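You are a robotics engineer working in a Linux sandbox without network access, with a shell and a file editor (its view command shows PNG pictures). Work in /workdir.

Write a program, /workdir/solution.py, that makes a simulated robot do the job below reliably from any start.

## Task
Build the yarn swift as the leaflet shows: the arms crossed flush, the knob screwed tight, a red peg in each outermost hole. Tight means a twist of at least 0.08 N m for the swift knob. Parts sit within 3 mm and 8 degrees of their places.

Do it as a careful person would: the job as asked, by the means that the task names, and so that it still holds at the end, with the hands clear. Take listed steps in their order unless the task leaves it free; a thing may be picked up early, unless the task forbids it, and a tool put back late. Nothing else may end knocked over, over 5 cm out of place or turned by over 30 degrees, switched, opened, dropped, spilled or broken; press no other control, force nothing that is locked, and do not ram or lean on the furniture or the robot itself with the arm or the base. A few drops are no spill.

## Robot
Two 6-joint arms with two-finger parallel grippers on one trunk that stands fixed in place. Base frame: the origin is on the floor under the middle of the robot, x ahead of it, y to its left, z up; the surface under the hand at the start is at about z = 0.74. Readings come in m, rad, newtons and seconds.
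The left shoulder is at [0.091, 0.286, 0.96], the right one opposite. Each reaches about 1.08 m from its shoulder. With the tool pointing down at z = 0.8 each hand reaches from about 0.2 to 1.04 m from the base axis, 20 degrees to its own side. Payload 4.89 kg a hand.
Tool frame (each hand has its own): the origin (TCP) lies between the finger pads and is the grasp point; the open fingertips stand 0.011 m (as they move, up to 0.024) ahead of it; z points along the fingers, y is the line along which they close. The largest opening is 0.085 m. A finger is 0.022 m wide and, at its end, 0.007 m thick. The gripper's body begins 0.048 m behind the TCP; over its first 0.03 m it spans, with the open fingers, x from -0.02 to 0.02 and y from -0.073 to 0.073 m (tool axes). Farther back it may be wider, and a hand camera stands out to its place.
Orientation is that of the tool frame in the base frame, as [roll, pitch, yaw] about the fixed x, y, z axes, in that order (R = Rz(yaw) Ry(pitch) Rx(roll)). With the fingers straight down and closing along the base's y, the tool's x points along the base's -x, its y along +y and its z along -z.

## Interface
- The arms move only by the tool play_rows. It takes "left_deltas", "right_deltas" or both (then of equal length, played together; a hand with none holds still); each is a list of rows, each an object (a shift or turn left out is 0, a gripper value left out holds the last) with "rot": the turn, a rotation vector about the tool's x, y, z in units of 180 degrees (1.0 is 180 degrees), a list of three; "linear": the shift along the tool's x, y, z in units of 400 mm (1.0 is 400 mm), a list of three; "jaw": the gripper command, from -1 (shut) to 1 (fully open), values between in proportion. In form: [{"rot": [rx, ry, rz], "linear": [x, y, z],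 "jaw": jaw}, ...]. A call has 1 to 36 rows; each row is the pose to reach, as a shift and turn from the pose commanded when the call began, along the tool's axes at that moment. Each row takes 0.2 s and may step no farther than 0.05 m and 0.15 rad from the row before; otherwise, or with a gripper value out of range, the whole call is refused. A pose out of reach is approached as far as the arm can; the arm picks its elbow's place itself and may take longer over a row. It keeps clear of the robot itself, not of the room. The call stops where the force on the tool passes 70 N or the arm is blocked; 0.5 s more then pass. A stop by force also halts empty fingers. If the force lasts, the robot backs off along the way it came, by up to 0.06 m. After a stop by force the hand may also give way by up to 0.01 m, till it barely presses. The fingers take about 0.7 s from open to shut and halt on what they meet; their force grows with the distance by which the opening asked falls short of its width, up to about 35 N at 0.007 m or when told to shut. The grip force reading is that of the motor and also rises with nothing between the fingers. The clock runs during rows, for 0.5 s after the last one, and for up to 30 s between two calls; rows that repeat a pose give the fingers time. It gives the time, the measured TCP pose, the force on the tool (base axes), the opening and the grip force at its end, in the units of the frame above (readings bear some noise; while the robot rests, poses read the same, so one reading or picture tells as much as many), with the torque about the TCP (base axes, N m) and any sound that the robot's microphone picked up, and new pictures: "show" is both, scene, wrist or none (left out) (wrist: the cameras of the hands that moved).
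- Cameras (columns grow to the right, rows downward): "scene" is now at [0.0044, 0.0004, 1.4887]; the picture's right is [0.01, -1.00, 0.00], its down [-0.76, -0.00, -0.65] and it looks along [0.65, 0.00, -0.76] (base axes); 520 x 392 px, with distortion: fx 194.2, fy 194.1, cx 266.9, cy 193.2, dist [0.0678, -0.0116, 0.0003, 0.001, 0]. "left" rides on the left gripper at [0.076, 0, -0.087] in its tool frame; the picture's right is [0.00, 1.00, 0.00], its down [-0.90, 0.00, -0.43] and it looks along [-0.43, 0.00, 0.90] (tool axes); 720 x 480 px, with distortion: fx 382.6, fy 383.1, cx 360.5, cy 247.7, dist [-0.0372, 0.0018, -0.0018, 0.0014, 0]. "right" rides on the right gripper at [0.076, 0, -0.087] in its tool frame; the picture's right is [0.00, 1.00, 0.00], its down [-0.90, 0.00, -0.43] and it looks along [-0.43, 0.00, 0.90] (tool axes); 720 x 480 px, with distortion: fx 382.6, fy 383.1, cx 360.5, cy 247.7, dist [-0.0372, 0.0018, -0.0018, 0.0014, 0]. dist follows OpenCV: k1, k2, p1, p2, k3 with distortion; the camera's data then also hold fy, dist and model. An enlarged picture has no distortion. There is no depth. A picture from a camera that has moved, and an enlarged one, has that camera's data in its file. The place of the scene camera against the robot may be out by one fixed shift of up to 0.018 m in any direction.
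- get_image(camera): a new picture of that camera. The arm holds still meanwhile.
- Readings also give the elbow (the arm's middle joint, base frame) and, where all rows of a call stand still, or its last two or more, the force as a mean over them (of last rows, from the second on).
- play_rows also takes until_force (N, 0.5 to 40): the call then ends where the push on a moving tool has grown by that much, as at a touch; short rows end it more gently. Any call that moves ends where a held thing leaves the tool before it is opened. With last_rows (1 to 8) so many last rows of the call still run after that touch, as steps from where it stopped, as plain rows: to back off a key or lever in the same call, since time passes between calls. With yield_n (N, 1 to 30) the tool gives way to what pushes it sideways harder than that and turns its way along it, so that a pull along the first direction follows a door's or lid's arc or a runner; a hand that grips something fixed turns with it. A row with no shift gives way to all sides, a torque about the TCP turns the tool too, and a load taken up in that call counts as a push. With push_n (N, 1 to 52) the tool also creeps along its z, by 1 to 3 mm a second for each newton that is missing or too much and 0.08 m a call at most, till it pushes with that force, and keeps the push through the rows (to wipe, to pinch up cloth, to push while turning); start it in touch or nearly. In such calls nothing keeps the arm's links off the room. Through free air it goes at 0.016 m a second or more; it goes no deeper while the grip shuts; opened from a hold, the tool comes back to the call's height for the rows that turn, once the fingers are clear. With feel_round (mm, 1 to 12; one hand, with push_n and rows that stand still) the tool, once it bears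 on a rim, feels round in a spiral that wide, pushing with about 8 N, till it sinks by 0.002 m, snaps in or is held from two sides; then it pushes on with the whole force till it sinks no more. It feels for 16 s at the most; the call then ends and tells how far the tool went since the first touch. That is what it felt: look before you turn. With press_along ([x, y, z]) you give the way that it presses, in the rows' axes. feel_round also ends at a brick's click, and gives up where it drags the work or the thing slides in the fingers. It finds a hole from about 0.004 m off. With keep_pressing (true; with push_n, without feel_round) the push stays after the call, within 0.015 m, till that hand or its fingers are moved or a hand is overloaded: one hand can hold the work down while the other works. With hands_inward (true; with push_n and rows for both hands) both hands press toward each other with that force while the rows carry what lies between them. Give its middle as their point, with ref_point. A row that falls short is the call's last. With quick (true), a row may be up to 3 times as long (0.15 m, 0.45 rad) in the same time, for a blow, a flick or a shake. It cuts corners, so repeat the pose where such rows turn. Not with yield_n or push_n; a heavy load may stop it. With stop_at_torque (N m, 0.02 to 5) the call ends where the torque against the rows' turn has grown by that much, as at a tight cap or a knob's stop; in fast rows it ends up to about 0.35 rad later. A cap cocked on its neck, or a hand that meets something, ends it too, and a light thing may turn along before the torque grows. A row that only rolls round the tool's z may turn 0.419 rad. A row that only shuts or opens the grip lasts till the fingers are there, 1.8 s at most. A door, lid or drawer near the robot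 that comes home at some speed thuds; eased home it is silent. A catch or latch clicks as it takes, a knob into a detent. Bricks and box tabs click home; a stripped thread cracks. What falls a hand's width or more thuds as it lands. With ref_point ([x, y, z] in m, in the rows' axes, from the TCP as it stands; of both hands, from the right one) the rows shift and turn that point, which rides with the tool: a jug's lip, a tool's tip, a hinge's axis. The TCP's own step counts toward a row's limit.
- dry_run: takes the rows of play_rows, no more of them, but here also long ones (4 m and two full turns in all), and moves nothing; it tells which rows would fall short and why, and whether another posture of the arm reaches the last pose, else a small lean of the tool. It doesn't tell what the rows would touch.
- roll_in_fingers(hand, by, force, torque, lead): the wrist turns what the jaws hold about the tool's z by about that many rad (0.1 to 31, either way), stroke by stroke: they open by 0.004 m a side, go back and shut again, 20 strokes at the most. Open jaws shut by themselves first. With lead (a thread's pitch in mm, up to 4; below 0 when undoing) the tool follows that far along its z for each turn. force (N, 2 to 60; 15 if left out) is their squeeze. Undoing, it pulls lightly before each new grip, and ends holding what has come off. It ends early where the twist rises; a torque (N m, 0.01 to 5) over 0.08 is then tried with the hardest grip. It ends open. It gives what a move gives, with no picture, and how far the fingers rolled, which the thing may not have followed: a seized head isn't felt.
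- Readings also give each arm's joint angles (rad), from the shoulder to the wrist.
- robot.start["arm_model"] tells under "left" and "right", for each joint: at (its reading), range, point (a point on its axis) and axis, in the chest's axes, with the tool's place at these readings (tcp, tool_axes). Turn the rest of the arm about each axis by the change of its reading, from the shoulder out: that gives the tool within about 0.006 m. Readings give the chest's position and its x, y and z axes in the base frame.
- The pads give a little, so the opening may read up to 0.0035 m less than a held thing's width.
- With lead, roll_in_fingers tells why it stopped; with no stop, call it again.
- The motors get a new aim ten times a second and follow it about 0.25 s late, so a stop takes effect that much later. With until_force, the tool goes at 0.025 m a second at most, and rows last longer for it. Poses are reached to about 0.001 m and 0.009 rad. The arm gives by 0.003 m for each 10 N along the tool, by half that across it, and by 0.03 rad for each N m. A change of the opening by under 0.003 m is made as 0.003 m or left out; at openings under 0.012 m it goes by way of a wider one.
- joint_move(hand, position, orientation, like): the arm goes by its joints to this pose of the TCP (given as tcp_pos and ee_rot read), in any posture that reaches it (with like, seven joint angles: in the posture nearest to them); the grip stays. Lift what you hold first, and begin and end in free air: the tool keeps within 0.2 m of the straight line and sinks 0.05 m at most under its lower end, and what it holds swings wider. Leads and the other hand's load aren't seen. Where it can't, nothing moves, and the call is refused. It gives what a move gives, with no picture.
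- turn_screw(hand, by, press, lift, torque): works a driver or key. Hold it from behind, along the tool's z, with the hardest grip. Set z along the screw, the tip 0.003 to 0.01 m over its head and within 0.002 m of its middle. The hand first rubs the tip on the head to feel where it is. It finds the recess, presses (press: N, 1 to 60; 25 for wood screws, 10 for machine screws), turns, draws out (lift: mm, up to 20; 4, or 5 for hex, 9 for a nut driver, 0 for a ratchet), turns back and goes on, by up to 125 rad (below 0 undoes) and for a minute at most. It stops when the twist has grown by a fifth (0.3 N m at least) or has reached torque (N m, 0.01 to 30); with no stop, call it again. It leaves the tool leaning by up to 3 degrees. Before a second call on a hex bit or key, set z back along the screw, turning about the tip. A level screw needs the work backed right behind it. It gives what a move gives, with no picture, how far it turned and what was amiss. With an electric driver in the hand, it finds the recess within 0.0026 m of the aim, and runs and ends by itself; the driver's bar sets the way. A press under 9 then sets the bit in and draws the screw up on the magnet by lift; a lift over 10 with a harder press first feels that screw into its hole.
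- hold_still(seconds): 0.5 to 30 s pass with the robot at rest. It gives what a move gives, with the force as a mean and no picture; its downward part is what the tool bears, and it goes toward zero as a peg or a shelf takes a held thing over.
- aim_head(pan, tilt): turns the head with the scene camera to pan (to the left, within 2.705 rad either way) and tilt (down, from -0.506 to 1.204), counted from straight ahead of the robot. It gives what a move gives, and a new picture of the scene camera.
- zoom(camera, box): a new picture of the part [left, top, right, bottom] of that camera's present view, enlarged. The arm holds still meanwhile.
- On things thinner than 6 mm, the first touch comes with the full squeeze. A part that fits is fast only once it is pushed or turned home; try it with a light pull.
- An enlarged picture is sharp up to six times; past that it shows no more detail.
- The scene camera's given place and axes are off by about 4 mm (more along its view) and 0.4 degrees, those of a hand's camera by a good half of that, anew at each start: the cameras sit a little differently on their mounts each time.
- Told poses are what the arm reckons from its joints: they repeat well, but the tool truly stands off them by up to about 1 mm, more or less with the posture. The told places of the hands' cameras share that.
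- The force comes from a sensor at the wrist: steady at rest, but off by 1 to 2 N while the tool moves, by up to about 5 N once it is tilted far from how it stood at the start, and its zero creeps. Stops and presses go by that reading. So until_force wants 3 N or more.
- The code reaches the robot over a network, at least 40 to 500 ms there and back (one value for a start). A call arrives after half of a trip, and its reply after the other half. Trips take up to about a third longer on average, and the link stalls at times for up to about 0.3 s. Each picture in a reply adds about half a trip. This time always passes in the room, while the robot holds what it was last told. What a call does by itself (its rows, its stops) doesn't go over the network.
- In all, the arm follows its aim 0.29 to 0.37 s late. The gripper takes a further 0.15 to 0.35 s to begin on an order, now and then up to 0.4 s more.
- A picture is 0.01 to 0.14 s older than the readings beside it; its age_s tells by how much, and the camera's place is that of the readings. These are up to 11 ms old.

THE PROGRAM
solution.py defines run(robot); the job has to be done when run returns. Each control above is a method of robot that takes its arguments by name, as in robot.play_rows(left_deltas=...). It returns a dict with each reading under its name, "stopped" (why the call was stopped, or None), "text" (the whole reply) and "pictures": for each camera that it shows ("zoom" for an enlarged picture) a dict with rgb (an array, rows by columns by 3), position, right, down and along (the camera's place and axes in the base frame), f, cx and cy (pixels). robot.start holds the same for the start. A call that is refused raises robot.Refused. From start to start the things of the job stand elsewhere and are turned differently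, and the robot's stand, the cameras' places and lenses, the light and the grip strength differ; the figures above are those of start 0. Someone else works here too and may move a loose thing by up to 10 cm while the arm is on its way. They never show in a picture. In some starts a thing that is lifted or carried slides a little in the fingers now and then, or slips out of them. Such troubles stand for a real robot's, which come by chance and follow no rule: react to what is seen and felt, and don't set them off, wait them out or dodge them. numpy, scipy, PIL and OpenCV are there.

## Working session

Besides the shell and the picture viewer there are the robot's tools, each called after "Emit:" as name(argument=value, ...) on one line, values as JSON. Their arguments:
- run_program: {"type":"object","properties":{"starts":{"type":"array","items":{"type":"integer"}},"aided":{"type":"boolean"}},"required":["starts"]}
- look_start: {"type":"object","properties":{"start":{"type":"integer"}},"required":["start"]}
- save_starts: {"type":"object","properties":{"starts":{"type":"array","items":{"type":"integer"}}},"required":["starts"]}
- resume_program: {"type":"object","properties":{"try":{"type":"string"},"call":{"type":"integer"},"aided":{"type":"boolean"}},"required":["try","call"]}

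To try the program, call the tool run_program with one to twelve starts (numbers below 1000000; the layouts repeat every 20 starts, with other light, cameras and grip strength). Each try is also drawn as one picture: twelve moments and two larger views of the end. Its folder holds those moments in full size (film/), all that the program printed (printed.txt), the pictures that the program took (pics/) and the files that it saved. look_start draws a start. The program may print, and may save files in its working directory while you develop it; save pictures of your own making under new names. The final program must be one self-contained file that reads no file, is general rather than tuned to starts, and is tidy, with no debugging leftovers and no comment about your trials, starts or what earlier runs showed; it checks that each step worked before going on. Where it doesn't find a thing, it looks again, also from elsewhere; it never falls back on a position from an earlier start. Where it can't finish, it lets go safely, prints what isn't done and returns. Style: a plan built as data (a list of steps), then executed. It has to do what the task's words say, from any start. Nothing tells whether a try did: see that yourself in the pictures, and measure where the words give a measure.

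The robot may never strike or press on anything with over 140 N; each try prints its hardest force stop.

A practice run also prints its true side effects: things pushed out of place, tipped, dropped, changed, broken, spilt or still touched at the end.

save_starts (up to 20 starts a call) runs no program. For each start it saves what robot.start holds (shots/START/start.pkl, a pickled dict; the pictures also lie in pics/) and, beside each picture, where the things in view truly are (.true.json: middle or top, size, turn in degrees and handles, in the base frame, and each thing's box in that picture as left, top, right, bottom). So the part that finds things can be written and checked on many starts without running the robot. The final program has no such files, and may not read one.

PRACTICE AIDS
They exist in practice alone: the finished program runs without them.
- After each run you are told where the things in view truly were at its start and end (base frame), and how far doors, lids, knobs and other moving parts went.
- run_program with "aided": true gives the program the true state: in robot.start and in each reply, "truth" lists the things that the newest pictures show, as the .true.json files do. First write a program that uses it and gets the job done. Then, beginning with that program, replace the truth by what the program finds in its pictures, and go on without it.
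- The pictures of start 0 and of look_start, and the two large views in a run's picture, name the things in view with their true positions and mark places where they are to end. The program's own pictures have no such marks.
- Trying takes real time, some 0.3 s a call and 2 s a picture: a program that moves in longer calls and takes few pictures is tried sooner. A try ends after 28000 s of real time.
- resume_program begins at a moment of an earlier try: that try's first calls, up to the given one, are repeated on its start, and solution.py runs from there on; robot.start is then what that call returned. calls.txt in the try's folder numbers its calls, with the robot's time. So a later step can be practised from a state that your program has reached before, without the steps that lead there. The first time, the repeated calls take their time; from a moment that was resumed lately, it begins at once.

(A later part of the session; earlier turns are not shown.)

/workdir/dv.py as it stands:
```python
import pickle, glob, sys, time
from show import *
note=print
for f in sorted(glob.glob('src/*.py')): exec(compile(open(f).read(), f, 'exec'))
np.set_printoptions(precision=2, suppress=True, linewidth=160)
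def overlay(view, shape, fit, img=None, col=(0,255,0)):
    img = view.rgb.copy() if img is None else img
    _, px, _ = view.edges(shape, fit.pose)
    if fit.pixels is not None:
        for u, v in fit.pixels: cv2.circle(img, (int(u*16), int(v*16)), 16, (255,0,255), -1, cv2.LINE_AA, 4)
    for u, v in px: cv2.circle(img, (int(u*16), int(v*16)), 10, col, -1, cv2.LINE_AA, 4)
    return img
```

Emit:
run_program(starts=[85,86,89,92], aided=true)

```text
start 85: the program ran to its end; ended at 842 s after 406 calls; force stops 0; side effects: none; picture: runs/037_start85/film.png
truly, at the start (base frame, m): 
truly, at the end (base frame, m): swift foot middle [0.506, -0.006, 0.797], turned 9.0 degrees; white glide washer middle [0.507, -0.006, 0.812], turned 53.0 degrees; swift arm middle [0.507, -0.006, 0.822], turned -44.0 degrees; swift arm middle [0.507, -0.006, 0.822], turned -134.0 degrees; red swift peg middle [0.547, 0.354, 0.799], turned -71.0 degrees; red swift peg middle [0.563, 0.306, 0.799], turned -71.0 degrees; red swift peg middle [0.579, 0.259, 0.799], turned -71.0 degrees; red swift peg middle [0.595, 0.212, 0.799], turned -71.0 degrees; brass collar middle [0.528, -0.013, 0.843], turned -37.0 degrees; swift knob middle [0.469, -0.306, 0.757], turned 173.0 degrees
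[61]    SABOTAGE washer 0.69 0.08 -0.15 [ 0.533 -0.046  0.896]
[64] put the washer on the spindle: the washer slipped out of the fingers
[72]    located washer 0.942 [ 0.536 -0.051  0.763] [ 0.068 -0.068  0.995]
[80]    STOP play_rows stopped in row 2 (right hand): the held thing left the tool; the commanded pose is now the measured one
[82] put the washer on the spindle: the washer is not between the fingers
[91]    located washer 0.935 [ 0.536 -0.052  0.763] [ 0.064 -0.064  0.996]
[105] put the washer on the spindle: the washer hides the spindle
[118]    located washer 0.813 [0.438 0.199 0.74 ] [ 0. -0.  1.]
[127]    STOP play_rows stopped in row 9 (left hand): the held thing left the tool; the commanded pose is now the measured one
[128] put the washer on the spindle: the washer slipped out of the fingers
[141]    located washer 0.806 [0.526 0.176 0.74 ] [-0.  0.  1.]
[154] put the washer on the spindle: the washer hides the spindle
[166]    located washer 0.827 [0.439 0.2   0.74 ] [ 0. -0.  1.]
[182] put the washer on the spindle: the washer hides the spindle
[194]    located washer 0.821 [0.441 0.2   0.741] [0.086 0.013 0.996]
[204] put the washer on the spindle: the washer is not between the fingers
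[215]    located washer 0.806 [0.44  0.183 0.74 ] [ 0. -0.  1.]
[297]    SABOTAGE collar 0.84 -0.05 -0.05 [ 0.515 -0.029  0.898]
[300] put on the collar: the collar slipped out of the fingers
[308]    located collar 0.953 [ 0.531 -0.008  0.842] [-0.551 -0.834  0.034]
[316] put on the collar: the collar is in the fingers' way
[324]    located collar 0.89 [ 0.531 -0.008  0.842] [-0.548 -0.836  0.03 ]
[330] put on the collar: the collar is in the fingers' way
[338]    located collar 0.759 [ 0.531 -0.009  0.842] [-0.545 -0.838  0.033]
[344] put on the collar: the collar is in the fingers' way
[352]    located collar 0.928 [ 0.531 -0.009  0.842] [-0.551 -0.834  0.027]
[361] put on the collar: the collar is in the fingers' way
[369]    located collar 0.923 [ 0.531 -0.008  0.842] [-0.552 -0.833  0.031]
[375] put on the collar: the collar is in the fingers' way
[383]    located collar 0.905 [ 0.531 -0.008  0.842] [-0.549 -0.835  0.031]
[390] put on the collar: the collar is in the fingers' way
[398]    located collar 0.914 [ 0.531 -0.008  0.842] [-0.546 -0.837  0.029]
[405] put on the collar: the collar is in the fingers' way
[406] not done: put on the collar; screw the knob tight; set the first peg; set the second peg
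[406] t 841.9 cpu 82.568

start 86: the program ran to its end; ended at 3025 s after 949 calls; force stops 0; side effects: none; picture: runs/037_start86/film.png
truly, at the start (base frame, m): 
truly, at the end (base frame, m): swift foot middle [0.563, 0.009, 0.797], turned 61.0 degrees; swift arm middle [0.564, 0.009, 0.822], turned 113.0 degrees; swift arm middle [0.563, 0.009, 0.822], turned 23.0 degrees; red swift peg middle [0.723, 0.375, 0.799], turned -118.0 degrees; red swift peg middle [0.7, 0.331, 0.799], turned -118.0 degrees; red swift peg middle [0.646, 0.044, 0.865], turned -149.0 degrees; red swift peg middle [0.498, 0.165, 0.864], turned 172.0 degrees; brass collar middle [0.563, 0.009, 0.836], turned 106.0 degrees; swift knob middle [0.563, 0.009, 0.86], turned -61.0 degrees
[64]    SABOTAGE washer 0.75 -0.06 0.07 [ 0.58  -0.024  0.894]
[67] put the washer on the spindle: the washer slipped out of the fingers
[77]    located washer 0.937 [ 0.59  -0.032  0.764] [ 0.056 -0.066  0.996]
[120]    SLID lower arm 0.873 [-0.629 -0.324  4.396] [-0.004  0.065  0.001]
[171]    SABOTAGE collar 0.2 -0.14 -0.22 [0.404 0.015 0.896]
[174] put on the collar: the collar slipped out of the fingers
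[182]    located collar 0.703 [0.411 0.011 0.74 ] [0. 0. 1.]
[215]    SABOTAGE knob 0.21 0.1 -0.03 [ 0.656 -0.06   0.897]
[218] screw the knob tight: the knob slipped out of the fingers
[228]    located knob 0.861 [ 0.713 -0.104  0.774] [ 0. -0. -1.]
[251]    located knob 0.869 [ 0.484 -0.199  0.774] [ 0.  0. -1.]
[276]    located knob 0.614 [0.359 0.151 0.757] [ 0.014  1.    -0.021]
[301]    located knob 0.748 [0.354 0.15  0.74 ] [-0.  0.  1.]
[360]    SABOTAGE first peg 0.85 0.13 0.06 [0.509 0.167 0.929]
[363] set the first peg: the first peg slipped out of the fingers
[373]    located first peg 0.648 [0.514 0.18  0.749] [ 0.213  0.977 -0.023]
[414]    SABOTAGE second peg 0.55 0.04 0.09 [0.65  0.047 0.926]
[417] set the second peg: the second peg slipped out of the fingers
[493] set the second peg: the second peg is nowhere to be seen
[569] set the second peg: the second peg is nowhere to be seen
[645] set the second peg: the second peg is nowhere to be seen
[721] set the second peg: the second peg is nowhere to be seen
[797] set the second peg: the second peg is nowhere to be seen
[873] set the second peg: the second peg is nowhere to be seen
[948] set the second peg: the second peg is nowhere to be seen
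[949] not done: set the second peg
[949] t 3024.6 cpu 243.893

start 89: the program ran to its end; ended at 1092 s after 435 calls; force stops 0; side effects: none; picture: runs/037_start89/film.png
truly, at the start (base frame, m): 
truly, at the end (base frame, m): swift foot middle [0.537, 0.025, 0.797], turned -16.0 degrees; swift arm middle [0.538, 0.026, 0.822], turned -180.0 degrees; swift arm middle [0.538, 0.026, 0.822], turned 90.0 degrees; red swift peg middle [0.626, 0.298, 0.799], turned -94.0 degrees; red swift peg middle [0.622, 0.249, 0.799], turned -94.0 degrees; red swift peg middle [0.707, 0.026, 0.865], turned 127.0 degrees; red swift peg middle [0.367, 0.025, 0.866], turned -127.0 degrees; brass collar middle [0.538, 0.026, 0.836], turned 126.0 degrees; swift knob middle [0.537, 0.025, 0.86], turned -148.0 degrees
[61]    SABOTAGE washer 0.48 -0.16 -0.15 [ 0.58  -0.142  0.894]
[64] put the washer on the spindle: the washer slipped out of the fingers
[74]    located washer 0.609 [ 0.576 -0.115  0.74 ] [0. 0. 1.]
[155]    SABOTAGE collar 0.55 -0.09 -0.23 [ 0.574 -0.044  0.901]
[158] put on the collar: the collar slipped out of the fingers
[168]    located collar 0.589 [ 0.66  -0.077  0.74 ] [0. 0. 1.]
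[202]    SABOTAGE knob 0.65 0.07 -0.09 [ 0.579 -0.101  0.908]
[205] screw the knob tight: the knob slipped out of the fingers
[215]    located knob 0.672 [ 0.593 -0.134  0.751] [ 0.338 -0.898  0.28 ]
[240]    located knob 0.663 [ 0.394 -0.146  0.74 ] [0. 0. 1.]
[302]    SABOTAGE first peg 0.86 -0.21 -0.2 [0.398 0.033 0.938]
[305] set the first peg: the first peg slipped out of the fingers
[315]    located first peg 0.715 [0.342 0.132 0.748] [0.989 0.147 0.006]
[338]    located first peg 0.554 [0.369 0.255 0.749] [-0.011 -1.    -0.019]
[374]    SABOTAGE second peg 0.73 0.11 0.1 [0.689 0.058 0.929]
[377] set the second peg: the second peg slipped out of the fingers
[387]    located second peg 0.538 [0.642 0.14  0.748] [0.851 0.526 0.004]
[408]    located second peg 0.601 [0.397 0.179 0.749] [ 0.015  1.    -0.02 ]
[435] t 1092.0 cpu 58.716

start 92: the program ran to its end; ended at 2588 s after 1134 calls; force stops 0; side effects: none; picture: runs/037_start92/film.png
truly, at the start (base frame, m): 
truly, at the end (base frame, m): swift foot middle [0.602, 0.004, 0.797], turned 86.0 degrees; swift arm middle [0.603, 0.005, 0.822], turned -103.0 degrees; swift arm middle [0.603, 0.005, 0.822], turned 168.0 degrees; red swift peg middle [0.789, 0.309, 0.799], turned -86.0 degrees; red swift peg middle [0.793, 0.259, 0.799], turned -86.0 degrees; red swift peg middle [0.797, 0.209, 0.799], turned -86.0 degrees; red swift peg middle [0.479, 0.228, 0.748], turned 175.0 degrees; brass collar middle [0.602, 0.005, 0.836], turned 28.0 degrees; swift knob middle [0.602, 0.004, 0.86], turned 105.0 degrees
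03  1.    -0.02 ]
[548]    located first peg 0.81 [0.48  0.178 0.748] [-0.004  1.    -0.017]
[557] set the first peg: the first peg cannot be got the right way up
[570]    located first peg 0.84 [0.48  0.179 0.749] [ 0.002  1.    -0.02 ]
[592]    located first peg 0.834 [0.481 0.178 0.749] [-0.008  1.    -0.018]
[614]    located first peg 0.848 [0.48  0.178 0.749] [-0.012  1.    -0.022]
[635]    located first peg 0.853 [0.48  0.178 0.749] [-0.004  1.    -0.02 ]
[657]    located first peg 0.842 [0.479 0.178 0.749] [ 0.008  1.    -0.019]
[667] set the first peg: the first peg cannot be got the right way up
[680]    located first peg 0.838 [0.48  0.178 0.749] [ 0.011  1.    -0.02 ]
[703]    located first peg 0.867 [0.48  0.178 0.749] [ 0.001  1.    -0.024]
[727]    located first peg 0.834 [0.48  0.177 0.749] [ 0.003  1.    -0.019]
[748]    located first peg 0.883 [0.48  0.179 0.749] [-0.005  1.    -0.02 ]
[769]    located first peg 0.821 [0.48  0.178 0.749] [ 0.001  1.    -0.019]
[779] set the first peg: the first peg cannot be got the right way up
[792]    located first peg 0.859 [0.48  0.178 0.749] [ 0.003  1.    -0.02 ]
[816]    located first peg 0.851 [0.48  0.177 0.749] [-0.001  1.    -0.023]
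[839]    located first peg 0.883 [0.48  0.178 0.749] [-0.006  1.    -0.02 ]
[863]    located first peg 0.85 [0.48  0.177 0.749] [-0.007  1.    -0.018]
[884]    located first peg 0.85 [0.48  0.178 0.749] [-0.003  1.    -0.019]
[893] set the first peg: the first peg cannot be got the right way up
[906]    located first peg 0.853 [0.48  0.176 0.749] [ 0.003  1.    -0.02 ]
[928]    located first peg 0.834 [0.479 0.179 0.749] [ 0.003  1.    -0.02 ]
[951]    located first peg 0.815 [0.48  0.177 0.748] [ 0.001  1.    -0.018]
[977]    located first peg 0.872 [0.48  0.178 0.749] [-0.002  1.    -0.021]
[1002]    located first peg 0.832 [0.48  0.176 0.749] [ 0.005  1.    -0.022]
[1013] set the first peg: the first peg cannot be got the right way up
[1026]    located first peg 0.872 [0.481 0.178 0.749] [-0.007  1.    -0.023]
[1048]    located first peg 0.794 [0.479 0.177 0.749] [ 0.003  1.    -0.019]
[1072]    located first peg 0.837 [0.48  0.177 0.749] [ 0.002  1.    -0.018]
[1093]    located first peg 0.842 [0.481 0.178 0.749] [-0.008  1.    -0.02 ]
[1117]    located first peg 0.88 [0.48  0.177 0.749] [-0.007  1.    -0.019]
[1126] set the first peg: the first peg cannot be got the right way up
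[1134] not done: set the first peg; set the second peg
[1134] t 2587.8 cpu 144.819
```

```bash
cd /workdir; awk -F'[][]' '$2>=417 && $2<=445' runs/037_start86/notes.txt | cut -c1-110; grep "twist" runs/037_start86/notes.txt runs/037_start89/notes.txt runs/037_start92/notes.txt | awk '{printf "%s/%s ", $3, substr($4,3)}'; echo; grep -h weight runs/037*/notes.txt | awk '{printf "%s ", $NF}'; echo;  awk '($1>=76 && $1<=82)||($1>=122 && $1<=128)||($1>=200 && $1<=204)||($1>=312 && $1<=316)' runs/037_start85/trace.txt | cut -c1-125; python lg.py 037_start85 | tr ' ' '\n' | cut -d: -f1 | awk '$1>70 && $1<320' | tr '\n' ' '
```

```text
[417] set the second peg: the second peg slipped out of the fingers
[420]    disc 0.669 2
[420]    cross 0.818 -0.002
[423]    sight 0.687 [ 0.719 -0.002] 0.085
[426]    sight 0.91 [0.602 0.136] 0.181
[429]    sight 0.93 [ 0.605 -0.089] 0.225
[431]    sight 0.895 [0.725 0.118] 0.239
[433]    sight 0.925 [0.533 0.058] 0.201
[441]    sight 0.424 [ 0.641 -0.001] 0.136
[444]    sight 0.899 [0.614 0.131] 0.135
the/ist 0.08/881 0.09/881 0.1/881 0.11/881 0.11/881 0.11/881 0.13/881 0.13/881 0.2/881 0.36/881 the/ist 0.01/881 0.02/881 0.03/881 0.01/881 0.03/88 0.0/88 0.02/88 0.05/88 0.03/88 -0.08/88 0.03/88 -0.01/88 0.13/88 0.19/88 0.19/879 0.27/879 the/ist 0.04/881 0.04/881 0.07/881 0.08/881 0.09/881 0.12/881 0.08/881 0.1/881 0.07/881 0.14/881 0.09/88 0.12/88 0.07/88 0.12/88 0.09/88 0.24/879 0.26/879 
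4.3 0.8 0.5 -0.1 0.5 0.4 0.5 1.8 1.5 1.3 4.1 0.9 0.4 1.2 1.4 1.2 0.4 1.4 0.7 1.0 0.6 1.1 0.7 0.9 1.0 4.5 0.4 0.2 1.9 1.5 0.6 0.7 1.2 0.7 0.4 0.9 1.0 0.6 1.0 0.4 0.2 0.3 0.9 0.7 2.0 1.7 0.5 0.1 -0.3 0.8 1.3 0.2 1.4 0.5 0.9 1.2 0.3 0.9 0.1 1.0 1.0 0.8 0.2 1.4 1.7 0.0 1.2 0.9 1.2 0.3 -0.7 0.8 0.6 1.2 1.5 0.8 0.9 1.1 1.1 1.4 1.4 0.3 0.9 1.4 0.7 
77 152.3 play r [0.5312, -0.0393, 0.8446] [3.116, -0.207, -1.044] F[0.1, 0.0, 0.2] T[0.05, 0.02, -0.03] w0.052 g0.0 [] 
78 153.4 play r [0.5313, -0.0383, 0.8445] [3.116, -0.207, -1.044] F[0.4, -0.4, 0.1] T[0.09, 0.05, -0.04] w0.052 g0.0 [] 
79 157.5 play r [0.5361, -0.049, 0.7869] [3.121, -0.206, -1.044] F[-0.5, 0.9, 4.0] T[0.08, -0.07, 0.02] w0.0525 g1.0 [('until
80 159.0 play r [0.5389, -0.0473, 0.7947] [3.127, -0.204, -1.046] F[-0.2, -0.5, 1.9] T[0.06, 0.02, -0.01] w0.0 g30.0 [] stopp
81 161.2 play r [0.5389, -0.0472, 0.7945] [3.127, -0.204, -1.046] F[0.0, 0.0, 0.1] T[0.03, 0.01, 0.0] w0.0525 g0.2 [] 
82 163.1 play r [0.5323, -0.0346, 0.8631] [3.127, -0.204, -1.046] F[0.5, -0.3, -0.2] T[0.04, 0.06, -0.02] w0.0525 g0.1 [] 
122 247.1 play l [0.4376, 0.1992, 0.8223] [3.14, 0.002, 3.005] F[-0.4, 0.3, -0.2] T[-0.05, -0.05, 0.01] w0.0525 g0.1 [] 
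123 251.1 play l [0.438, 0.1988, 0.7623] [3.14, 0.002, 3.005] F[-0.1, 0.5, 0.6] T[-0.06, -0.02, 0.0] w0.0525 g0.0 [('until_fo
124 252.8 play l [0.438, 0.1989, 0.7624] [3.14, 0.002, 3.005] F[-0.7, 0.1, 0.4] T[0.0, -0.09, 0.0] w0.0372 g39.9 [] 
125 254.3 play l [0.4376, 0.199, 0.7928] [3.14, 0.002, 3.005] F[-0.2, 0.4, -0.1] T[-0.05, -0.03, -0.03] w0.0372 g39.6 [] 
126 256.3 play l [0.438, 0.1989, 0.8926] [3.14, -0.002, 3.006] F[0.0, 0.4, 0.3] T[-0.06, -0.01, -0.02] w0.0372 g39.7 [] 
127 258.6 play l [0.4964, 0.0262, 0.9088] [3.138, -0.002, 2.74] F[-0.2, 0.5, 0.5] T[-0.07, -0.03, -0.01] w0.0 g32.0 [] stoppe
128 260.8 play l [0.4964, 0.0263, 0.9088] [3.141, 0.0, 2.74] F[-0.5, 0.3, 0.4] T[-0.04, -0.07, -0.01] w0.0525 g0.1 [] 
200 417.8 play l [0.4472, 0.2011, 0.8231] [-3.119, -0.084, 3.033] F[0.1, 0.3, 0.3] T[-0.05, 0.0, 0.0] w0.0525 g0.1 [] 
201 421.7 play l [0.4427, 0.2002, 0.764] [-3.119, -0.084, 3.033] F[0.8, 0.4, 0.4] T[-0.06, 0.1, 0.0] w0.0525 g0.1 [('until_fo
202 423.8 play l [0.4429, 0.2005, 0.7676] [-3.119, -0.077, 3.035] F[0.4, 2.2, 8.9] T[0.02, -0.03, 0.0] w0.0 g29.9 [] 
203 426.2 play l [0.4427, 0.2004, 0.7675] [-3.119, -0.077, 3.035] F[-0.3, 0.4, 0.1] T[-0.05, -0.04, 0.02] w0.052 g0.0 [] 
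204 428.1 play l [0.448, 0.2013, 0.8336] [-3.119, -0.086, 3.035] F[0.0, 0.3, -0.2] T[-0.02, 0.01, -0.01] w0.052 g0.0 [] 
312 642.8 play r [0.5038, -0.0493, 0.9092] [3.137, 0.579, -2.159] F[-2.0, 1.8, 0.5] T[-0.35, -0.21, -0.16] w0.04 g0.0 [] 
313 643.9 play r [0.5049, -0.0491, 0.9092] [3.137, 0.579, -2.159] F[-2.0, 1.7, 0.9] T[-0.37, -0.2, -0.16] w0.04 g0.1 [] 
314 645.0 play r [0.5039, -0.0491, 0.9084] [3.137, 0.579, -2.159] F[-1.5, 1.6, 0.2] T[-0.31, -0.16, -0.11] w0.04 g0.1 [] 
315 648.2 play r [0.5173, -0.0305, 0.8742] [3.135, 0.579, -2.159] F[-2.0, 1.8, 0.5] T[-0.31, -0.21, -0.19] w0.04 g0.3 [('unti
316 650.1 play r [0.4992, -0.0579, 0.9243] [3.136, 0.58, -2.159] F[-1.6, 2.0, 0.0] T[-0.34, -0.18, -0.14] w0.04 g0.1 [] 
72 76 85 88 91 94 103 104 115 118 121 131 137 141 145 152 153 163 166 169 180 181 191 194 197 208 212 215 218 227 228 229 237 239 242 250 251 252 262 265 268 276 277 278 285 290 302 305 308 311 318 
```

```bash
cd /workdir; python lg.py 037_start85 -c 76,103,104,194,197,311; grep -A3 "^\[308\]" runs/037_start85/notes.txt | cut -c1-130; grep "^\[194\]\|^\[72\]\|^\[76\]\|^\[197\]" runs/037_start85/notes.txt | cut -c1-130
```

```text
[308]    flat 0.934 [-0.551 -0.834  0.034] 0.953 [-0.001 -0.001 -0.008]
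[308]    located collar 0.953 [ 0.531 -0.008  0.842] [-0.551 -0.834  0.034]
[308]    anyhow 0.002 [np.float64(103.56169680103321), np.float64(103.41853172972364)]
[308]    anyhow -0.002 [np.float64(102.97182057401834), np.float64(102.82865550270877)]
[308]    anyhow -0.006 [np.float64(2.632554483687883), np.float64(2.4893894123783165)]
[308]    grasp collar right False inf [ 0.301  0.455 -0.838] 0.0
[311]    close look collar 0.97 [0.422 0.386 0.   ]
[316] put on the collar: the collar is in the fingers' way
[318]    disc 0.629 2
[72]    flat 0.942 [ 0.068 -0.068  0.995] 0.68 [ 0.12  -0.088 -0.06 ]
[72]    located washer 0.942 [ 0.536 -0.051  0.763] [ 0.068 -0.068  0.995]
[72]    grasp washer right True 0.858 [ 0.081 -0.187 -0.979] 0.0
[76]    close look washer 0.918 [ 0.27  -0.481  0.   ]
[194]    flat 0.821 [0.086 0.013 0.996] 0.663 [-0.087 -0.131 -0.899]
[194]    located washer 0.821 [0.441 0.2   0.741] [0.086 0.013 0.996]
[194]    grasp washer left True 0.038 [-0.086 -0.013 -0.996] 0.0
[197]    close look washer 0.932 [-0.357 -0.025  0.   ]
```

View /workdir/pics/a.png

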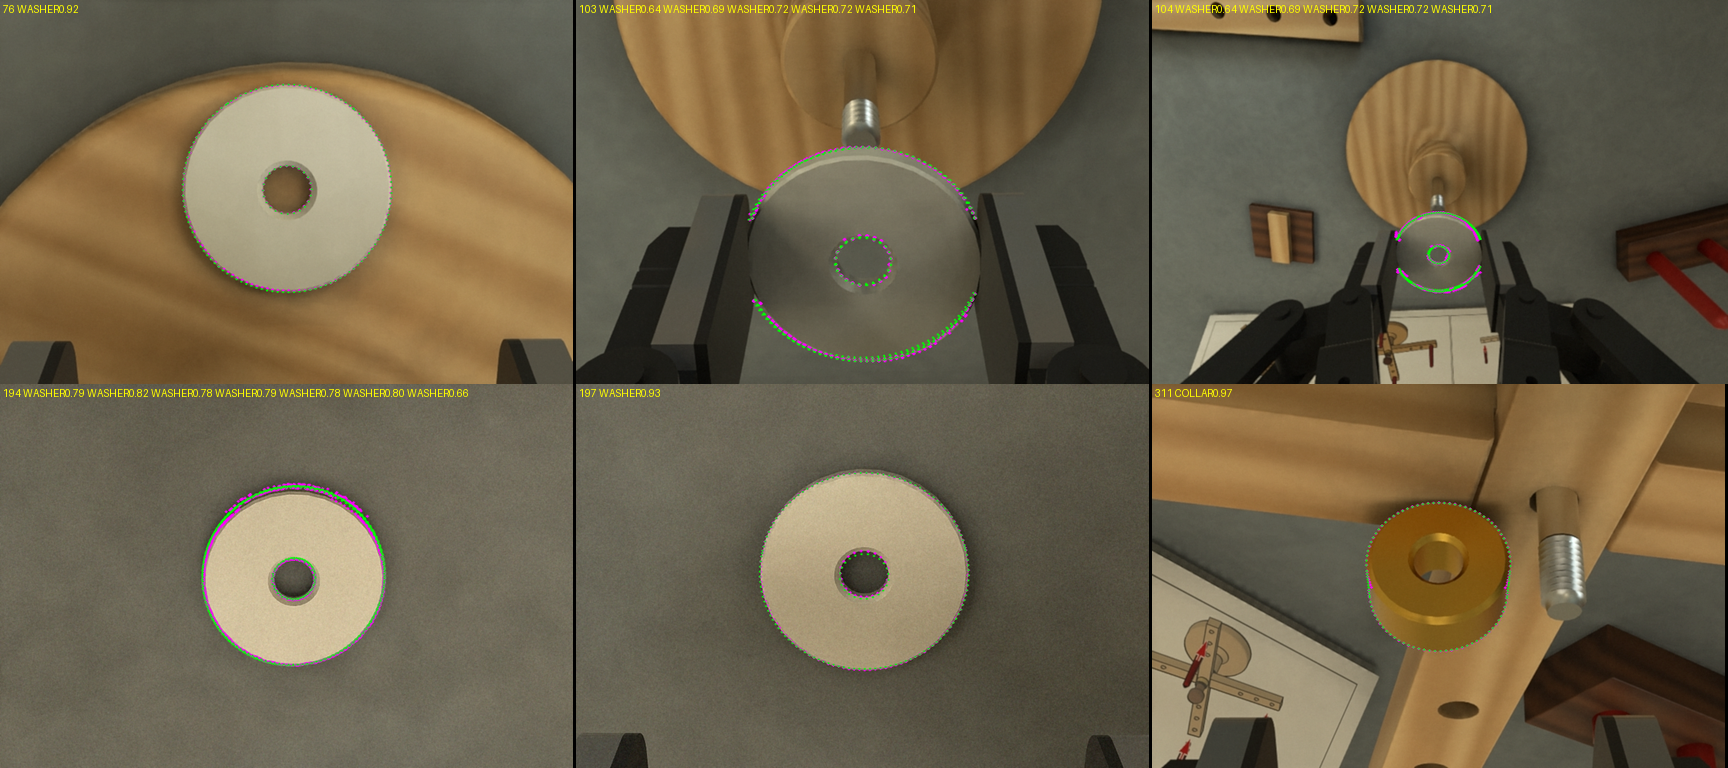

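```bash
cd /workdir && wc -l src/*.py && cat mk.sh sab.sh && cat src/a_head.py src/b_shapes.py src/c_view.py
```

```text
   111 src/a_head.py
   198 src/b_shapes.py
   183 src/c_view.py
   121 src/d_chart.py
   157 src/e_hand.py
   307 src/f_bench.py
    39 src/g_mover.py
   337 src/h_finder.py
   237 src/i_handler.py
   266 src/j_builder.py
    41 src/k_plan.py
  1997 total
#!/bin/sh
cd /workdir
if [ "$1" = final ]; then python fin.py; exit; fi
cat src/*.py zdev.py > solution.py
python -c "import ast;ast.parse(open('solution.py').read())" && wc -l solution.py
#!/bin/sh
# sab.sh "SAB dict" "FLIP list" [last plan step]
cd /workdir; cat src/*.py zdev.py zsab.py > solution.py
echo "_SAB = $1
_FLIP = $2" >> solution.py
[ -n "$3" ] && echo "PLAN = PLAN[:$3] + PLAN[-1:]" >> solution.py
python -c "import ast;ast.parse(open('solution.py').read())"
"""Builds the yarn swift: washer, both arms, collar and knob on the foot's spindle, then four pegs.

The head camera maps the table. Each hand's camera is calibrated on the foot and then measures
every part on the table, again in the fingers, and the place where it is to go. Lengths are in m.
"""
from contextlib import suppress
from dataclasses import dataclass, replace
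from itertools import product

import cv2
import numpy as np
from scipy import ndimage
from scipy.optimize import least_squares
from scipy.spatial import cKDTree
from scipy.spatial.transform import Rotation

TABLE = 0.74
UP = np.array([0.0, 0.0, 1.0])
OVER_ALL = 0.87  # a height that clears the spindle and the pegs in their block
STEEPEST = 0.98  # the greatest tilt of a tool that works on the table
FORBIDDEN = 100.0  # the cost of what must not be done


class Trouble(Exception):
    """A step did not work out; it may be tried again."""


# ---------------------------------------------------------------- poses (4 x 4 matrices)

def pose(position=(0, 0, 0), rotation=np.eye(3)):
    result = np.eye(4)
    result[:3, :3], result[:3, 3] = rotation, position
    return result


def turn(vector):
    return Rotation.from_rotvec(vector).as_matrix()


def turn_between(a, b):
    """The rotation vector that takes pose a to pose b, in a's axes."""
    return Rotation.from_matrix(a[:3, :3].T @ b[:3, :3]).as_rotvec()


def upright(x, y, z, yaw=0.0):
    return pose((x, y, z), turn(yaw * UP))


def downward(position, yaw, pitch=0.0):
    """A tool pose with the fingers down. At yaw 0 the camera is on the robot's side."""
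    return pose(position, turn(yaw * UP) @ turn((0, pitch, 0)) @ np.diag([-1.0, 1.0, -1.0]))


def shifted(frame, shift):
    return pose(frame[:3, 3] + shift, frame[:3, :3])


def backed(tool, by):
    """The tool pose drawn back along its fingers."""
    return shifted(tool, -by * tool[:3, 2])


def at_height(frame, z):
    return shifted(frame, (z - frame[2, 3]) * UP)


def apply(frame, points):
    return np.asarray(points) @ frame[:3, :3].T + frame[:3, 3]


def inverse(frame):
    return pose(-frame[:3, :3].T @ frame[:3, 3], frame[:3, :3].T)


def yaw_of(frame):
    return np.arctan2(-frame[0, 1], frame[1, 1])


def wrap(angle, period=2 * np.pi):
    return (angle + period / 2) % period - period / 2


def heading(angle):
    return np.array([np.cos(angle), np.sin(angle), 0.0])


def unit(vectors):
    return vectors / (np.linalg.norm(vectors, axis=-1, keepdims=True) + 1e-12)


def pointing(axis):
    """A rotation that takes the z axis to this direction."""
    bearing, tilt = np.arctan2(axis[1], axis[0]), np.arccos(np.clip(axis[2], -1, 1))
    return turn(bearing * UP) @ turn((0, tilt, 0))


def spin_about(place, angle):
    """The motion that turns things round the upright through place."""
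    return place @ upright(0, 0, 0, angle) @ inverse(place)


def apart(a, b):
    """The distance of two poses, seen from above."""
    return np.linalg.norm(a[:2, 3] - b[:2, 3])


def shortfall(value, wanted, least):
    """A cost: nothing at the wanted value or more, 1 at the least, and forbidding below that."""
    return np.maximum((wanted - value) / (wanted - least), 0) ** 2 + FORBIDDEN * (value < least)


# ---------------------------------------------------------------- shapes of the parts

def ring(radius, z, x=0.0, count=48):
    """Points and tangents of a level circle."""
    angle = np.linspace(0, 2 * np.pi, count, endpoint=False)
    cos, sin = np.cos(angle), np.sin(angle)
    return (np.column_stack([x + radius * cos, radius * sin, np.full(count, z)]),
            np.column_stack([-sin, cos, np.zeros(count)]))


def line(start, end, spacing):
    """Points and tangents of a straight edge."""
    start, end = np.array(start, float), np.array(end, float)
    length = np.linalg.norm(end - start)
    count = max(1, round(length / spacing))
    share = (np.arange(count)[:, None] + 0.5) / count
    return start + share * (end - start), np.tile((end - start) / length, (count, 1))


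def joined(edges):
    return np.vstack([edge[0] for edge in edges]), np.vstack([edge[1] for edge in edges])


def unhidden(edges, eye, inside):
    """Those of the edge points, with their tangents, that the shape's own inside does not hide from eye."""
    points, tangents = edges
    ahead = points[:, None] + unit(eye - points)[:, None] * np.linspace(0.001, 0.06, 40)[:, None]
    shown = ~inside(ahead).any(1)
    return points[shown], tangents[shown]


class Box:
    """A box between two corners, in the axes of frame."""

    def __init__(self, low, high, frame=np.eye(4)):
        self.low, self.high = np.minimum(low, high), np.maximum(low, high)
        self.frame = frame

    def at(self, frame):
        return Box(self.low, self.high, frame @ self.frame)

    def grown(self, by):
        return Box(self.low - by, self.high + by, self.frame)

    def points(self, spacing=np.inf):
        """Points all through the box; its corners, if no spacing is given."""
        axes = [np.linspace(a, b, int((b - a) / spacing) + 2) for a, b in zip(self.low, self.high)]
        return apply(self.frame, np.stack(np.meshgrid(*axes), -1).reshape(-1, 3))

    def distance(self, points):
        """How near the points come; below zero if one is inside."""
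        local = apply(inverse(self.frame), points)
        out = np.maximum(self.low - local, local - self.high)
        return (np.linalg.norm(np.maximum(out, 0), axis=1) + np.minimum(out.max(1), 0)).min(initial=1.0)

    def hides(self, points, eye):
        back = inverse(self.frame)
        start = apply(back, eye)
        rays = apply(back, points) - start + 1e-12
        a, b = (self.low - start) / rays, (self.high - start) / rays
        return np.maximum(np.minimum(a, b).max(-1), 0) < np.minimum(np.maximum(a, b).min(-1), 1)


def slab(length, width, height):
    return Box((-length / 2, -width / 2, 0), (length / 2, width / 2, height))


class Turned:
    """A round part, given by its profile and the rims on its top or bottom face, as (radius, height) in mm."""

    def __init__(self, profile, rims=(), spacing=0.001, stepped=False):
        profile = np.array(profile, float) / 1000
        self.profile = np.vstack([[0, profile[0, 1]], profile, [0, profile[-1, 1]]])
        self.rims = [ring(r / 1000, z / 1000, count=int(5.5 * r)) for r, z in rims]
        self.spacing = spacing
        self.radius, self.height = profile.max(0)
        self.tiers = profile[1::2] if stepped else [profile.max(0)]

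    def radius_at(self, z):
        return np.interp(z, self.profile[:, 1], self.profile[:, 0], left=0, right=0)

    def inside(self, points):
        return np.hypot(points[..., 0], points[..., 1]) < self.radius_at(points[..., 2]) - 0.0001

    def outline(self, eye):
        """Points and tangents of the edges that show from eye, in the part's own axes."""
        start, step = self.profile[:-1], np.diff(self.profile, axis=0)
        outward = np.column_stack([step[:, 1], -step[:, 0]])
        offset = outward[:, 1] * (eye[2] - start[:, 1]) - outward[:, 0] * start[:, 0]
        reach, bearing = np.hypot(eye[0], eye[1]), np.arctan2(eye[1], eye[0])
        edges = []
        for face in range(1, len(start)):
            (radius, z), end = start[face], self.profile[face + 1]
            points, tangents = ring(radius, z, count=max(12, int(2 * np.pi * radius / self.spacing)))
            toward = points[:, :2] @ eye[:2] / radius
            before, after = (outward[k, 0] * toward + offset[k] > 0 for k in (face - 1, face))
            edges.append((points[before != after], tangents[before != after]))
            if abs(offset[face]) < abs(outward[face, 0] * reach):
                half = np.arccos(-offset[face] / (outward[face, 0] * reach))
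                spacing = max(self.spacing, (end[1] - z) / 25)
                for side in (heading(bearing - half), heading(bearing + half)):
                    edges.append(line(radius * side + z * UP, end[0] * side + end[1] * UP, spacing))
        rims = [rim for rim in self.rims if (eye[2] < 0 if rim[0][0, 2] == 0 else eye[2] > self.height)]
        return joined([unhidden(joined(edges), eye, self.inside)] + rims)

    def points(self):
        heights = np.linspace(1e-5, self.height - 1e-5, int(self.height / 0.005) + 2)
        return np.vstack([ring(r, z, count=max(8, int(r * 900)))[0]
                          for r, z in zip(self.radius_at(heights), heights)])

    def boxes(self):
        return [slab(2 * radius, radius, top).at(upright(0, 0, 0, k * np.pi / 3))
                for radius, top in self.tiers for k in range(3)]


class Slat:
    """A swift arm; keep chooses the edges to use by their place along it (the notch's are bevelled and vague)."""
    length, width, height, notch = 0.38, 0.028, 0.016, 0.0292
    holes, hole_radius, bore_radius = (0.09, 0.13, 0.17), 0.00525, 0.00445

    def __init__(self, notch_up, keep=lambda x: np.abs(np.abs(x) - 0.015) > 0.001, spacing=0.003):
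        self.notch_up = notch_up
        side, half, gap, floor = self.width / 2, self.length / 2, self.notch / 2, self.height / 2
        cut, whole = (self.height, 0) if notch_up else (0, self.height)
        corners = [(half, whole), (half, cut), (gap, cut), (gap, floor)]
        corners += [(-x, z) for x, z in corners[::-1]]
        edges = [line((x, y, z), (next_x, y, next_z), spacing) for y in (-side, side)
                 for (x, z), (next_x, next_z) in zip(corners, corners[1:] + corners[:1])]
        edges += [line((x, -side, z), (x, side, z), spacing / 2) for x, z in corners if z != floor]
        edges += [ring(self.hole_radius, z, sign * x, 28) for x in self.holes for sign in (-1, 1) for z in (cut, whole)]
        edges += [ring(self.bore_radius, z, count=28) for z in (floor, whole)]
        points, tangents = joined(edges)
        self.edges = points[keep(points[:, 0])], tangents[keep(points[:, 0])]

    def part(self, keep, spacing=0.002):
        return Slat(self.notch_up, keep, spacing)

    def inside(self, points):
        x, y, z = np.abs(points[..., 0]), points[..., 1], points[..., 2] - self.height / 2
        solid = (x < self.length / 2) & (np.abs(y) < self.width / 2) & (np.abs(z) < self.height / 2)
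        solid &= (x > self.notch / 2) | ((z > 0) != self.notch_up)
        for middle in self.holes:
            solid &= np.hypot(x - middle, y) > self.hole_radius
        return solid & (np.hypot(x, y) > self.bore_radius)

    def outline(self, eye):
        return unhidden(self.edges, eye, self.inside)

    def points(self):
        return self.boxes()[0].points(0.008)

    def boxes(self):
        return [slab(self.length, self.width, self.height)]


class Solid:
    """Something made of boxes, which only has to be kept clear of."""

    def __init__(self, *boxes):
        self.parts = list(boxes)

    def points(self):
        return np.vstack([box.points(0.01) for box in self.parts])

    def boxes(self):
        return self.parts


def finger_reach(width):
    """How far the fingertips stand ahead of the TCP."""
    return 0.024 - 0.013 * ((width - 0.009) / 0.076) ** 2


def fingers(width):
    tip, gap = finger_reach(width), width / 2
    stages = (0.011, 0.009, tip - 0.02, tip), (0.012, 0.016, tip - 0.038, tip - 0.02), (0.02, 0.04, -0.048, tip - 0.038)
    return [Box((-half, side * gap, back), (half, side * (gap + thick), front))
            for half, thick, back, front in stages for side in (-1, 1)]


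GRIPPER = [Box((-0.025, -0.073, -0.11), (0.025, 0.073, -0.048)),
           Box((-0.045, -0.045, -0.30), (0.045, 0.045, -0.085)),
           Box((0.03, -0.03, -0.13), (0.10, 0.03, -0.078))]

DISC = Turned([(74.1, 0), (75.05, 1), (75.05, 17.8), (74.8, 19.1), (74.05, 20.2), (71.7, 21.2)], spacing=0.003)
THREAD = Turned([(4.05, 100.3), (4.05, 110.4), (2.9, 114)], spacing=0.0005)
FOOT = Turned([(75, 0), (75, 21), (21, 21.1), (21, 70), (4, 70.1), (4, 114)], stepped=True)
WASHER = Turned([(18.25, 0), (19.05, 0.8), (19.05, 3.2), (18.25, 4)], rims=[(4.44, 2.9)])
COLLAR = Turned([(11.9, 0), (13, 1.1), (13, 10.9), (11.9, 12)])
KNOB = Turned([(9.94, 0), (9.94, 14), (16.8, 19.2), (16.8, 28), (15.1, 31.4), (10, 34)], rims=[(4.4, 0), (9.9, 0)])
PEG = Turned([(3.8, 0), (4.9, 1.5), (4.9, 14.89), (8, 14.9), (6.78, 96.6), (2.8, 101)], spacing=0.0006)
TENON = 0.015
REST = Solid(slab(0.06, 0.06, 0.006), slab(0.06, 0.018, 0.013))
BLOCK = Solid(slab(0.2, 0.05, 0.024))
LEAFLET = Solid(Box((-0.21, -0.001, 0), (0.21, 0.001, 0.297), pose((0, 0.022, 0), turn((0.468, 0, 0)))),
                Box((-0.21, -0.001, 0), (0.21, 0.001, 0.271), pose((0, -0.171, 0), turn((-0.219, 0, 0)))))


# ---------------------------------------------------------------- pictures and edge fits

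@dataclass
class Fit:
    """A shape's pose as found in a picture, and the share of its edges that were seen there."""
    pose: np.ndarray
    support: float
    points: np.ndarray = ()
    pixels: np.ndarray = None
    normals: np.ndarray = None


class View:
    """A picture with its camera; mount is the correction (shift, turn) of the camera's told pose."""

    def __init__(self, picture, mount=np.zeros(6), screens=()):
        self.rgb = picture["rgb"]
        axes = Rotation.from_matrix(np.column_stack([picture[k] for k in ("right", "down", "along")]))
        self.told = pose(picture["position"], axes.as_matrix())
        self.focal = np.array([picture["f"], picture.get("fy", picture["f"])])
        self.centre = np.array([picture["cx"], picture["cy"]])
        self.size = np.array(self.rgb.shape[1::-1])
        self.distortion = picture.get("dist")
        self.screens, self.blurred = list(screens), {}
        self.correct(mount)

    def correct(self, mount):
        self.camera = self.told @ pose(mount[:3], turn(mount[3:]))
        self.eye = self.camera[:3, 3]

    def project(self, points):
        local = (points - self.eye) @ self.camera[:3, :3]
        flat = np.clip(local[..., :2] / np.maximum(local[..., 2:], 1e-3), -2, 2)
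        if self.distortion is not None:
            k1, k2, p1, p2, k3 = self.distortion
            x, y = flat[..., 0], flat[..., 1]
            r2 = x * x + y * y
            gain = 1 + r2 * (k1 + r2 * (k2 + r2 * k3))
            flat = np.stack([x * gain + 2 * p1 * x * y + p2 * (r2 + 2 * x * x),
                             y * gain + 2 * p2 * x * y + p1 * (r2 + 2 * y * y)], -1)
        return flat * self.focal + self.centre

    def within(self, pixels, margin=1):
        return ((pixels >= margin) & (pixels <= self.size - 1 - margin)).all(-1)

    def shows(self, points):
        """Which points are in the picture and behind none of the screens (boxes in the way)."""
        shown = self.within(self.project(points), 3)
        for screen in self.screens:
            shown[shown] = ~screen.hides(points[shown], self.eye)
        return shown

    @staticmethod
    def sample(pixels, image):
        pixels = pixels.astype(np.float32)
        return cv2.remap(image, pixels[..., 0], pixels[..., 1], cv2.INTER_LINEAR, borderMode=cv2.BORDER_REPLICATE)

    def pixels_per_metre(self, point):
        return self.focal[0] / np.linalg.norm(point - self.eye)

    def box_round(self, point, radius):
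        """The part of the picture to enlarge, to see everything within radius of point."""
        half = self.size / self.size[1] * radius * self.pixels_per_metre(point)
        half = np.clip(half, self.size / 12, self.size / 2)
        middle = np.clip(self.project(point), half, self.size - half)
        return [int(round(v)) for v in (*(middle - half), *(middle + half))]

    def edges(self, shape, place):
        """The shape's edge points in sight (its own axes), their pixels and their normals there."""
        points, tangents = shape.outline(apply(inverse(place), self.eye))
        world = apply(place, points)
        pixels = self.project(world)
        along = self.project(apply(place, points + 1e-4 * tangents)) - pixels
        normals = unit(along[:, ::-1] * (1, -1))
        shown = self.shows(world)
        return points[shown], pixels[shown], normals[shown]

    def smoothed(self, blur, contrast=False):
        key = round(blur, 1 if blur < 2 else 0), contrast
        if key not in self.blurred:
            image = cv2.GaussianBlur(self.rgb.astype(np.float32), (0, 0), key[0])
            self.blurred[key] = colour_contrast(image) if contrast else image
        return self.blurred[key]

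    def scores(self, shape, places, grain):
        """How well the shape's edges show at each of many places that are about grain apart."""
        middle = places[len(places) // 2]
        points, _, normals = self.edges(shape, middle)
        if len(points) < 12:
            return np.zeros(len(places))
        points, normals = (a[::len(a) // 150 + 1] for a in (points, normals))
        blur = max(1.2, 0.4 * grain * self.pixels_per_metre(apply(middle, points.mean(0))))
        image = self.smoothed(blur, contrast=True)
        pixels = self.project(np.einsum("kij,nj->kni", places[:, :3, :3], points) + places[:, None, :3, 3])
        across = [self.sample(pixels + k * blur * normals, image) for k in (-3, -1, 1, 3)]
        sharp = 1.5 * (across[2] - across[1]) - 0.5 * (across[3] - across[0])
        strength = np.linalg.norm(sharp, axis=-1) * self.within(pixels)
        return (strength / (strength + 0.1)).mean(1)

    def match(self, shape, place, reach):
        """The sharpest edge within reach (pixels) of each of the shape's edge points."""
        points, pixels, normals = self.edges(shape, place)
        if len(points) < 12:
            return Fit(place, 0.0)
        steps = np.arange(-reach - 1.5, reach + 1.6, 0.5)
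        colours = self.sample(pixels[:, None] + steps[:, None] * normals[:, None], self.smoothed(1.2))
        change = np.linalg.norm(colours[:, 4:] - colours[:, :-4], axis=-1)
        contrast = colour_contrast(colours)
        contrast = np.linalg.norm(contrast[:, 4:] - contrast[:, :-4], axis=-1)[:, 1:-1]
        before, here, after = change[:, :-2], change[:, 1:-1], change[:, 2:]
        peak = (here >= before) & (here > after) & (here > 2.5)
        steps = steps[3:-3]
        best = np.argmax(peak * contrast * (1 - 0.5 * (steps / reach) ** 2), axis=1)
        pick = np.arange(len(points)), best
        bend = np.maximum(2 * here[pick] - before[pick] - after[pick], 1e-6)
        offset = steps[best] + 0.25 * (after[pick] - before[pick]) / bend
        found = peak[pick] & (contrast[pick] > 0.04)
        tolerance = max(1.2, 0.0003 * self.pixels_per_metre(apply(place, points.mean(0))))
        sharp = here[pick] > 2 * np.percentile(change, 15, axis=1)
        support = np.mean(found & sharp & (np.abs(offset) < tolerance))
        return Fit(place, support, points[found], (pixels + offset[:, None] * normals)[found], normals[found])

    def errors(self, seen, place, scale):
        """Weighted distances from the edges seen to those of the shape at place."""
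        misfit = ((self.project(apply(place, seen.points)) - seen.pixels) * seen.normals).sum(1)
        return softened(misfit, scale) * 6 / np.sqrt(len(misfit))


def search(views, shape, places, grain):
    """The place, out of many about grain apart, where the shape's edges show best."""
    places = np.array(places)
    scores = np.mean([view.scores(shape, places, grain) for view in views], axis=0)
    return Fit(places[np.argmax(scores) if scores.any() else len(places) // 2], scores.max())


def refine(views, shape, place, play, prior=None, axes=None, reach=0.0015):
    """Fits a shape to its edges in the views; play is how far it may shift along and turn about axes from prior."""
    prior = place if prior is None else prior
    axes = prior[:3, :3] if axes is None else axes
    play = np.array(play, float)
    free = play > 0
    start = np.r_[axes.T @ (place[:3, 3] - prior[:3, 3]), axes.T @ prior[:3, :3] @ turn_between(prior, place)]
    values = start[free] / play[free]

    def placed(scaled):
        change = start.copy()
        change[free] = scaled * play[free]
        return pose(prior[:3, 3] + axes @ change[:3], turn(axes @ change[3:]) @ prior[:3, :3])

    def errors(scaled):
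        return np.concatenate([view.errors(seen, placed(scaled), span / 4) for view, seen, span in sights] + [scaled])

    for share in (1, 0.6, 0.35, 0.25):
        spans = [max(3, round(share * reach * view.pixels_per_metre(place[:3, 3]))) for view in views]
        sights = [(view, view.match(shape, place, span), span) for view, span in zip(views, spans)]
        sights = [sight for sight in sights if len(sight[1].points) >= 12]
        if not sights:
            return Fit(place, 0.0)
        values = least_squares(errors, values, max_nfev=30).x
        place = placed(values)
    return Fit(place, np.mean([view.match(shape, place, max(4, span)).support for view, span in zip(views, spans)]))


def softened(errors, scale):
    """Residuals whose squares grow only slowly beyond scale, so that stray edges count little."""
    return np.sign(errors) * scale * np.sqrt(np.log1p((errors / scale) ** 2))


def colour_contrast(rgb):
    """Brightness, redness and yellowness on log scales; shade changes mostly the first."""
    red, green, blue = np.moveaxis(np.log(rgb.astype(np.float32) + 8), -1, 0)
    return np.stack([0.6 * green, 1.6 * (red - green), 1.6 * (green - blue)], -1)


def nearby(place, axes, ranges, grain):
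    """Poses on a grid round place, shifted along axes within ranges."""
    steps = [np.arange(-round(r / grain), round(r / grain) + 1) * grain for r in ranges]
    shifts = np.stack(np.meshgrid(*steps), -1).reshape(-1, 3) @ axes.T
    places = np.tile(place, (len(shifts), 1, 1))
    places[:, :3, 3] += shifts
    return places
```

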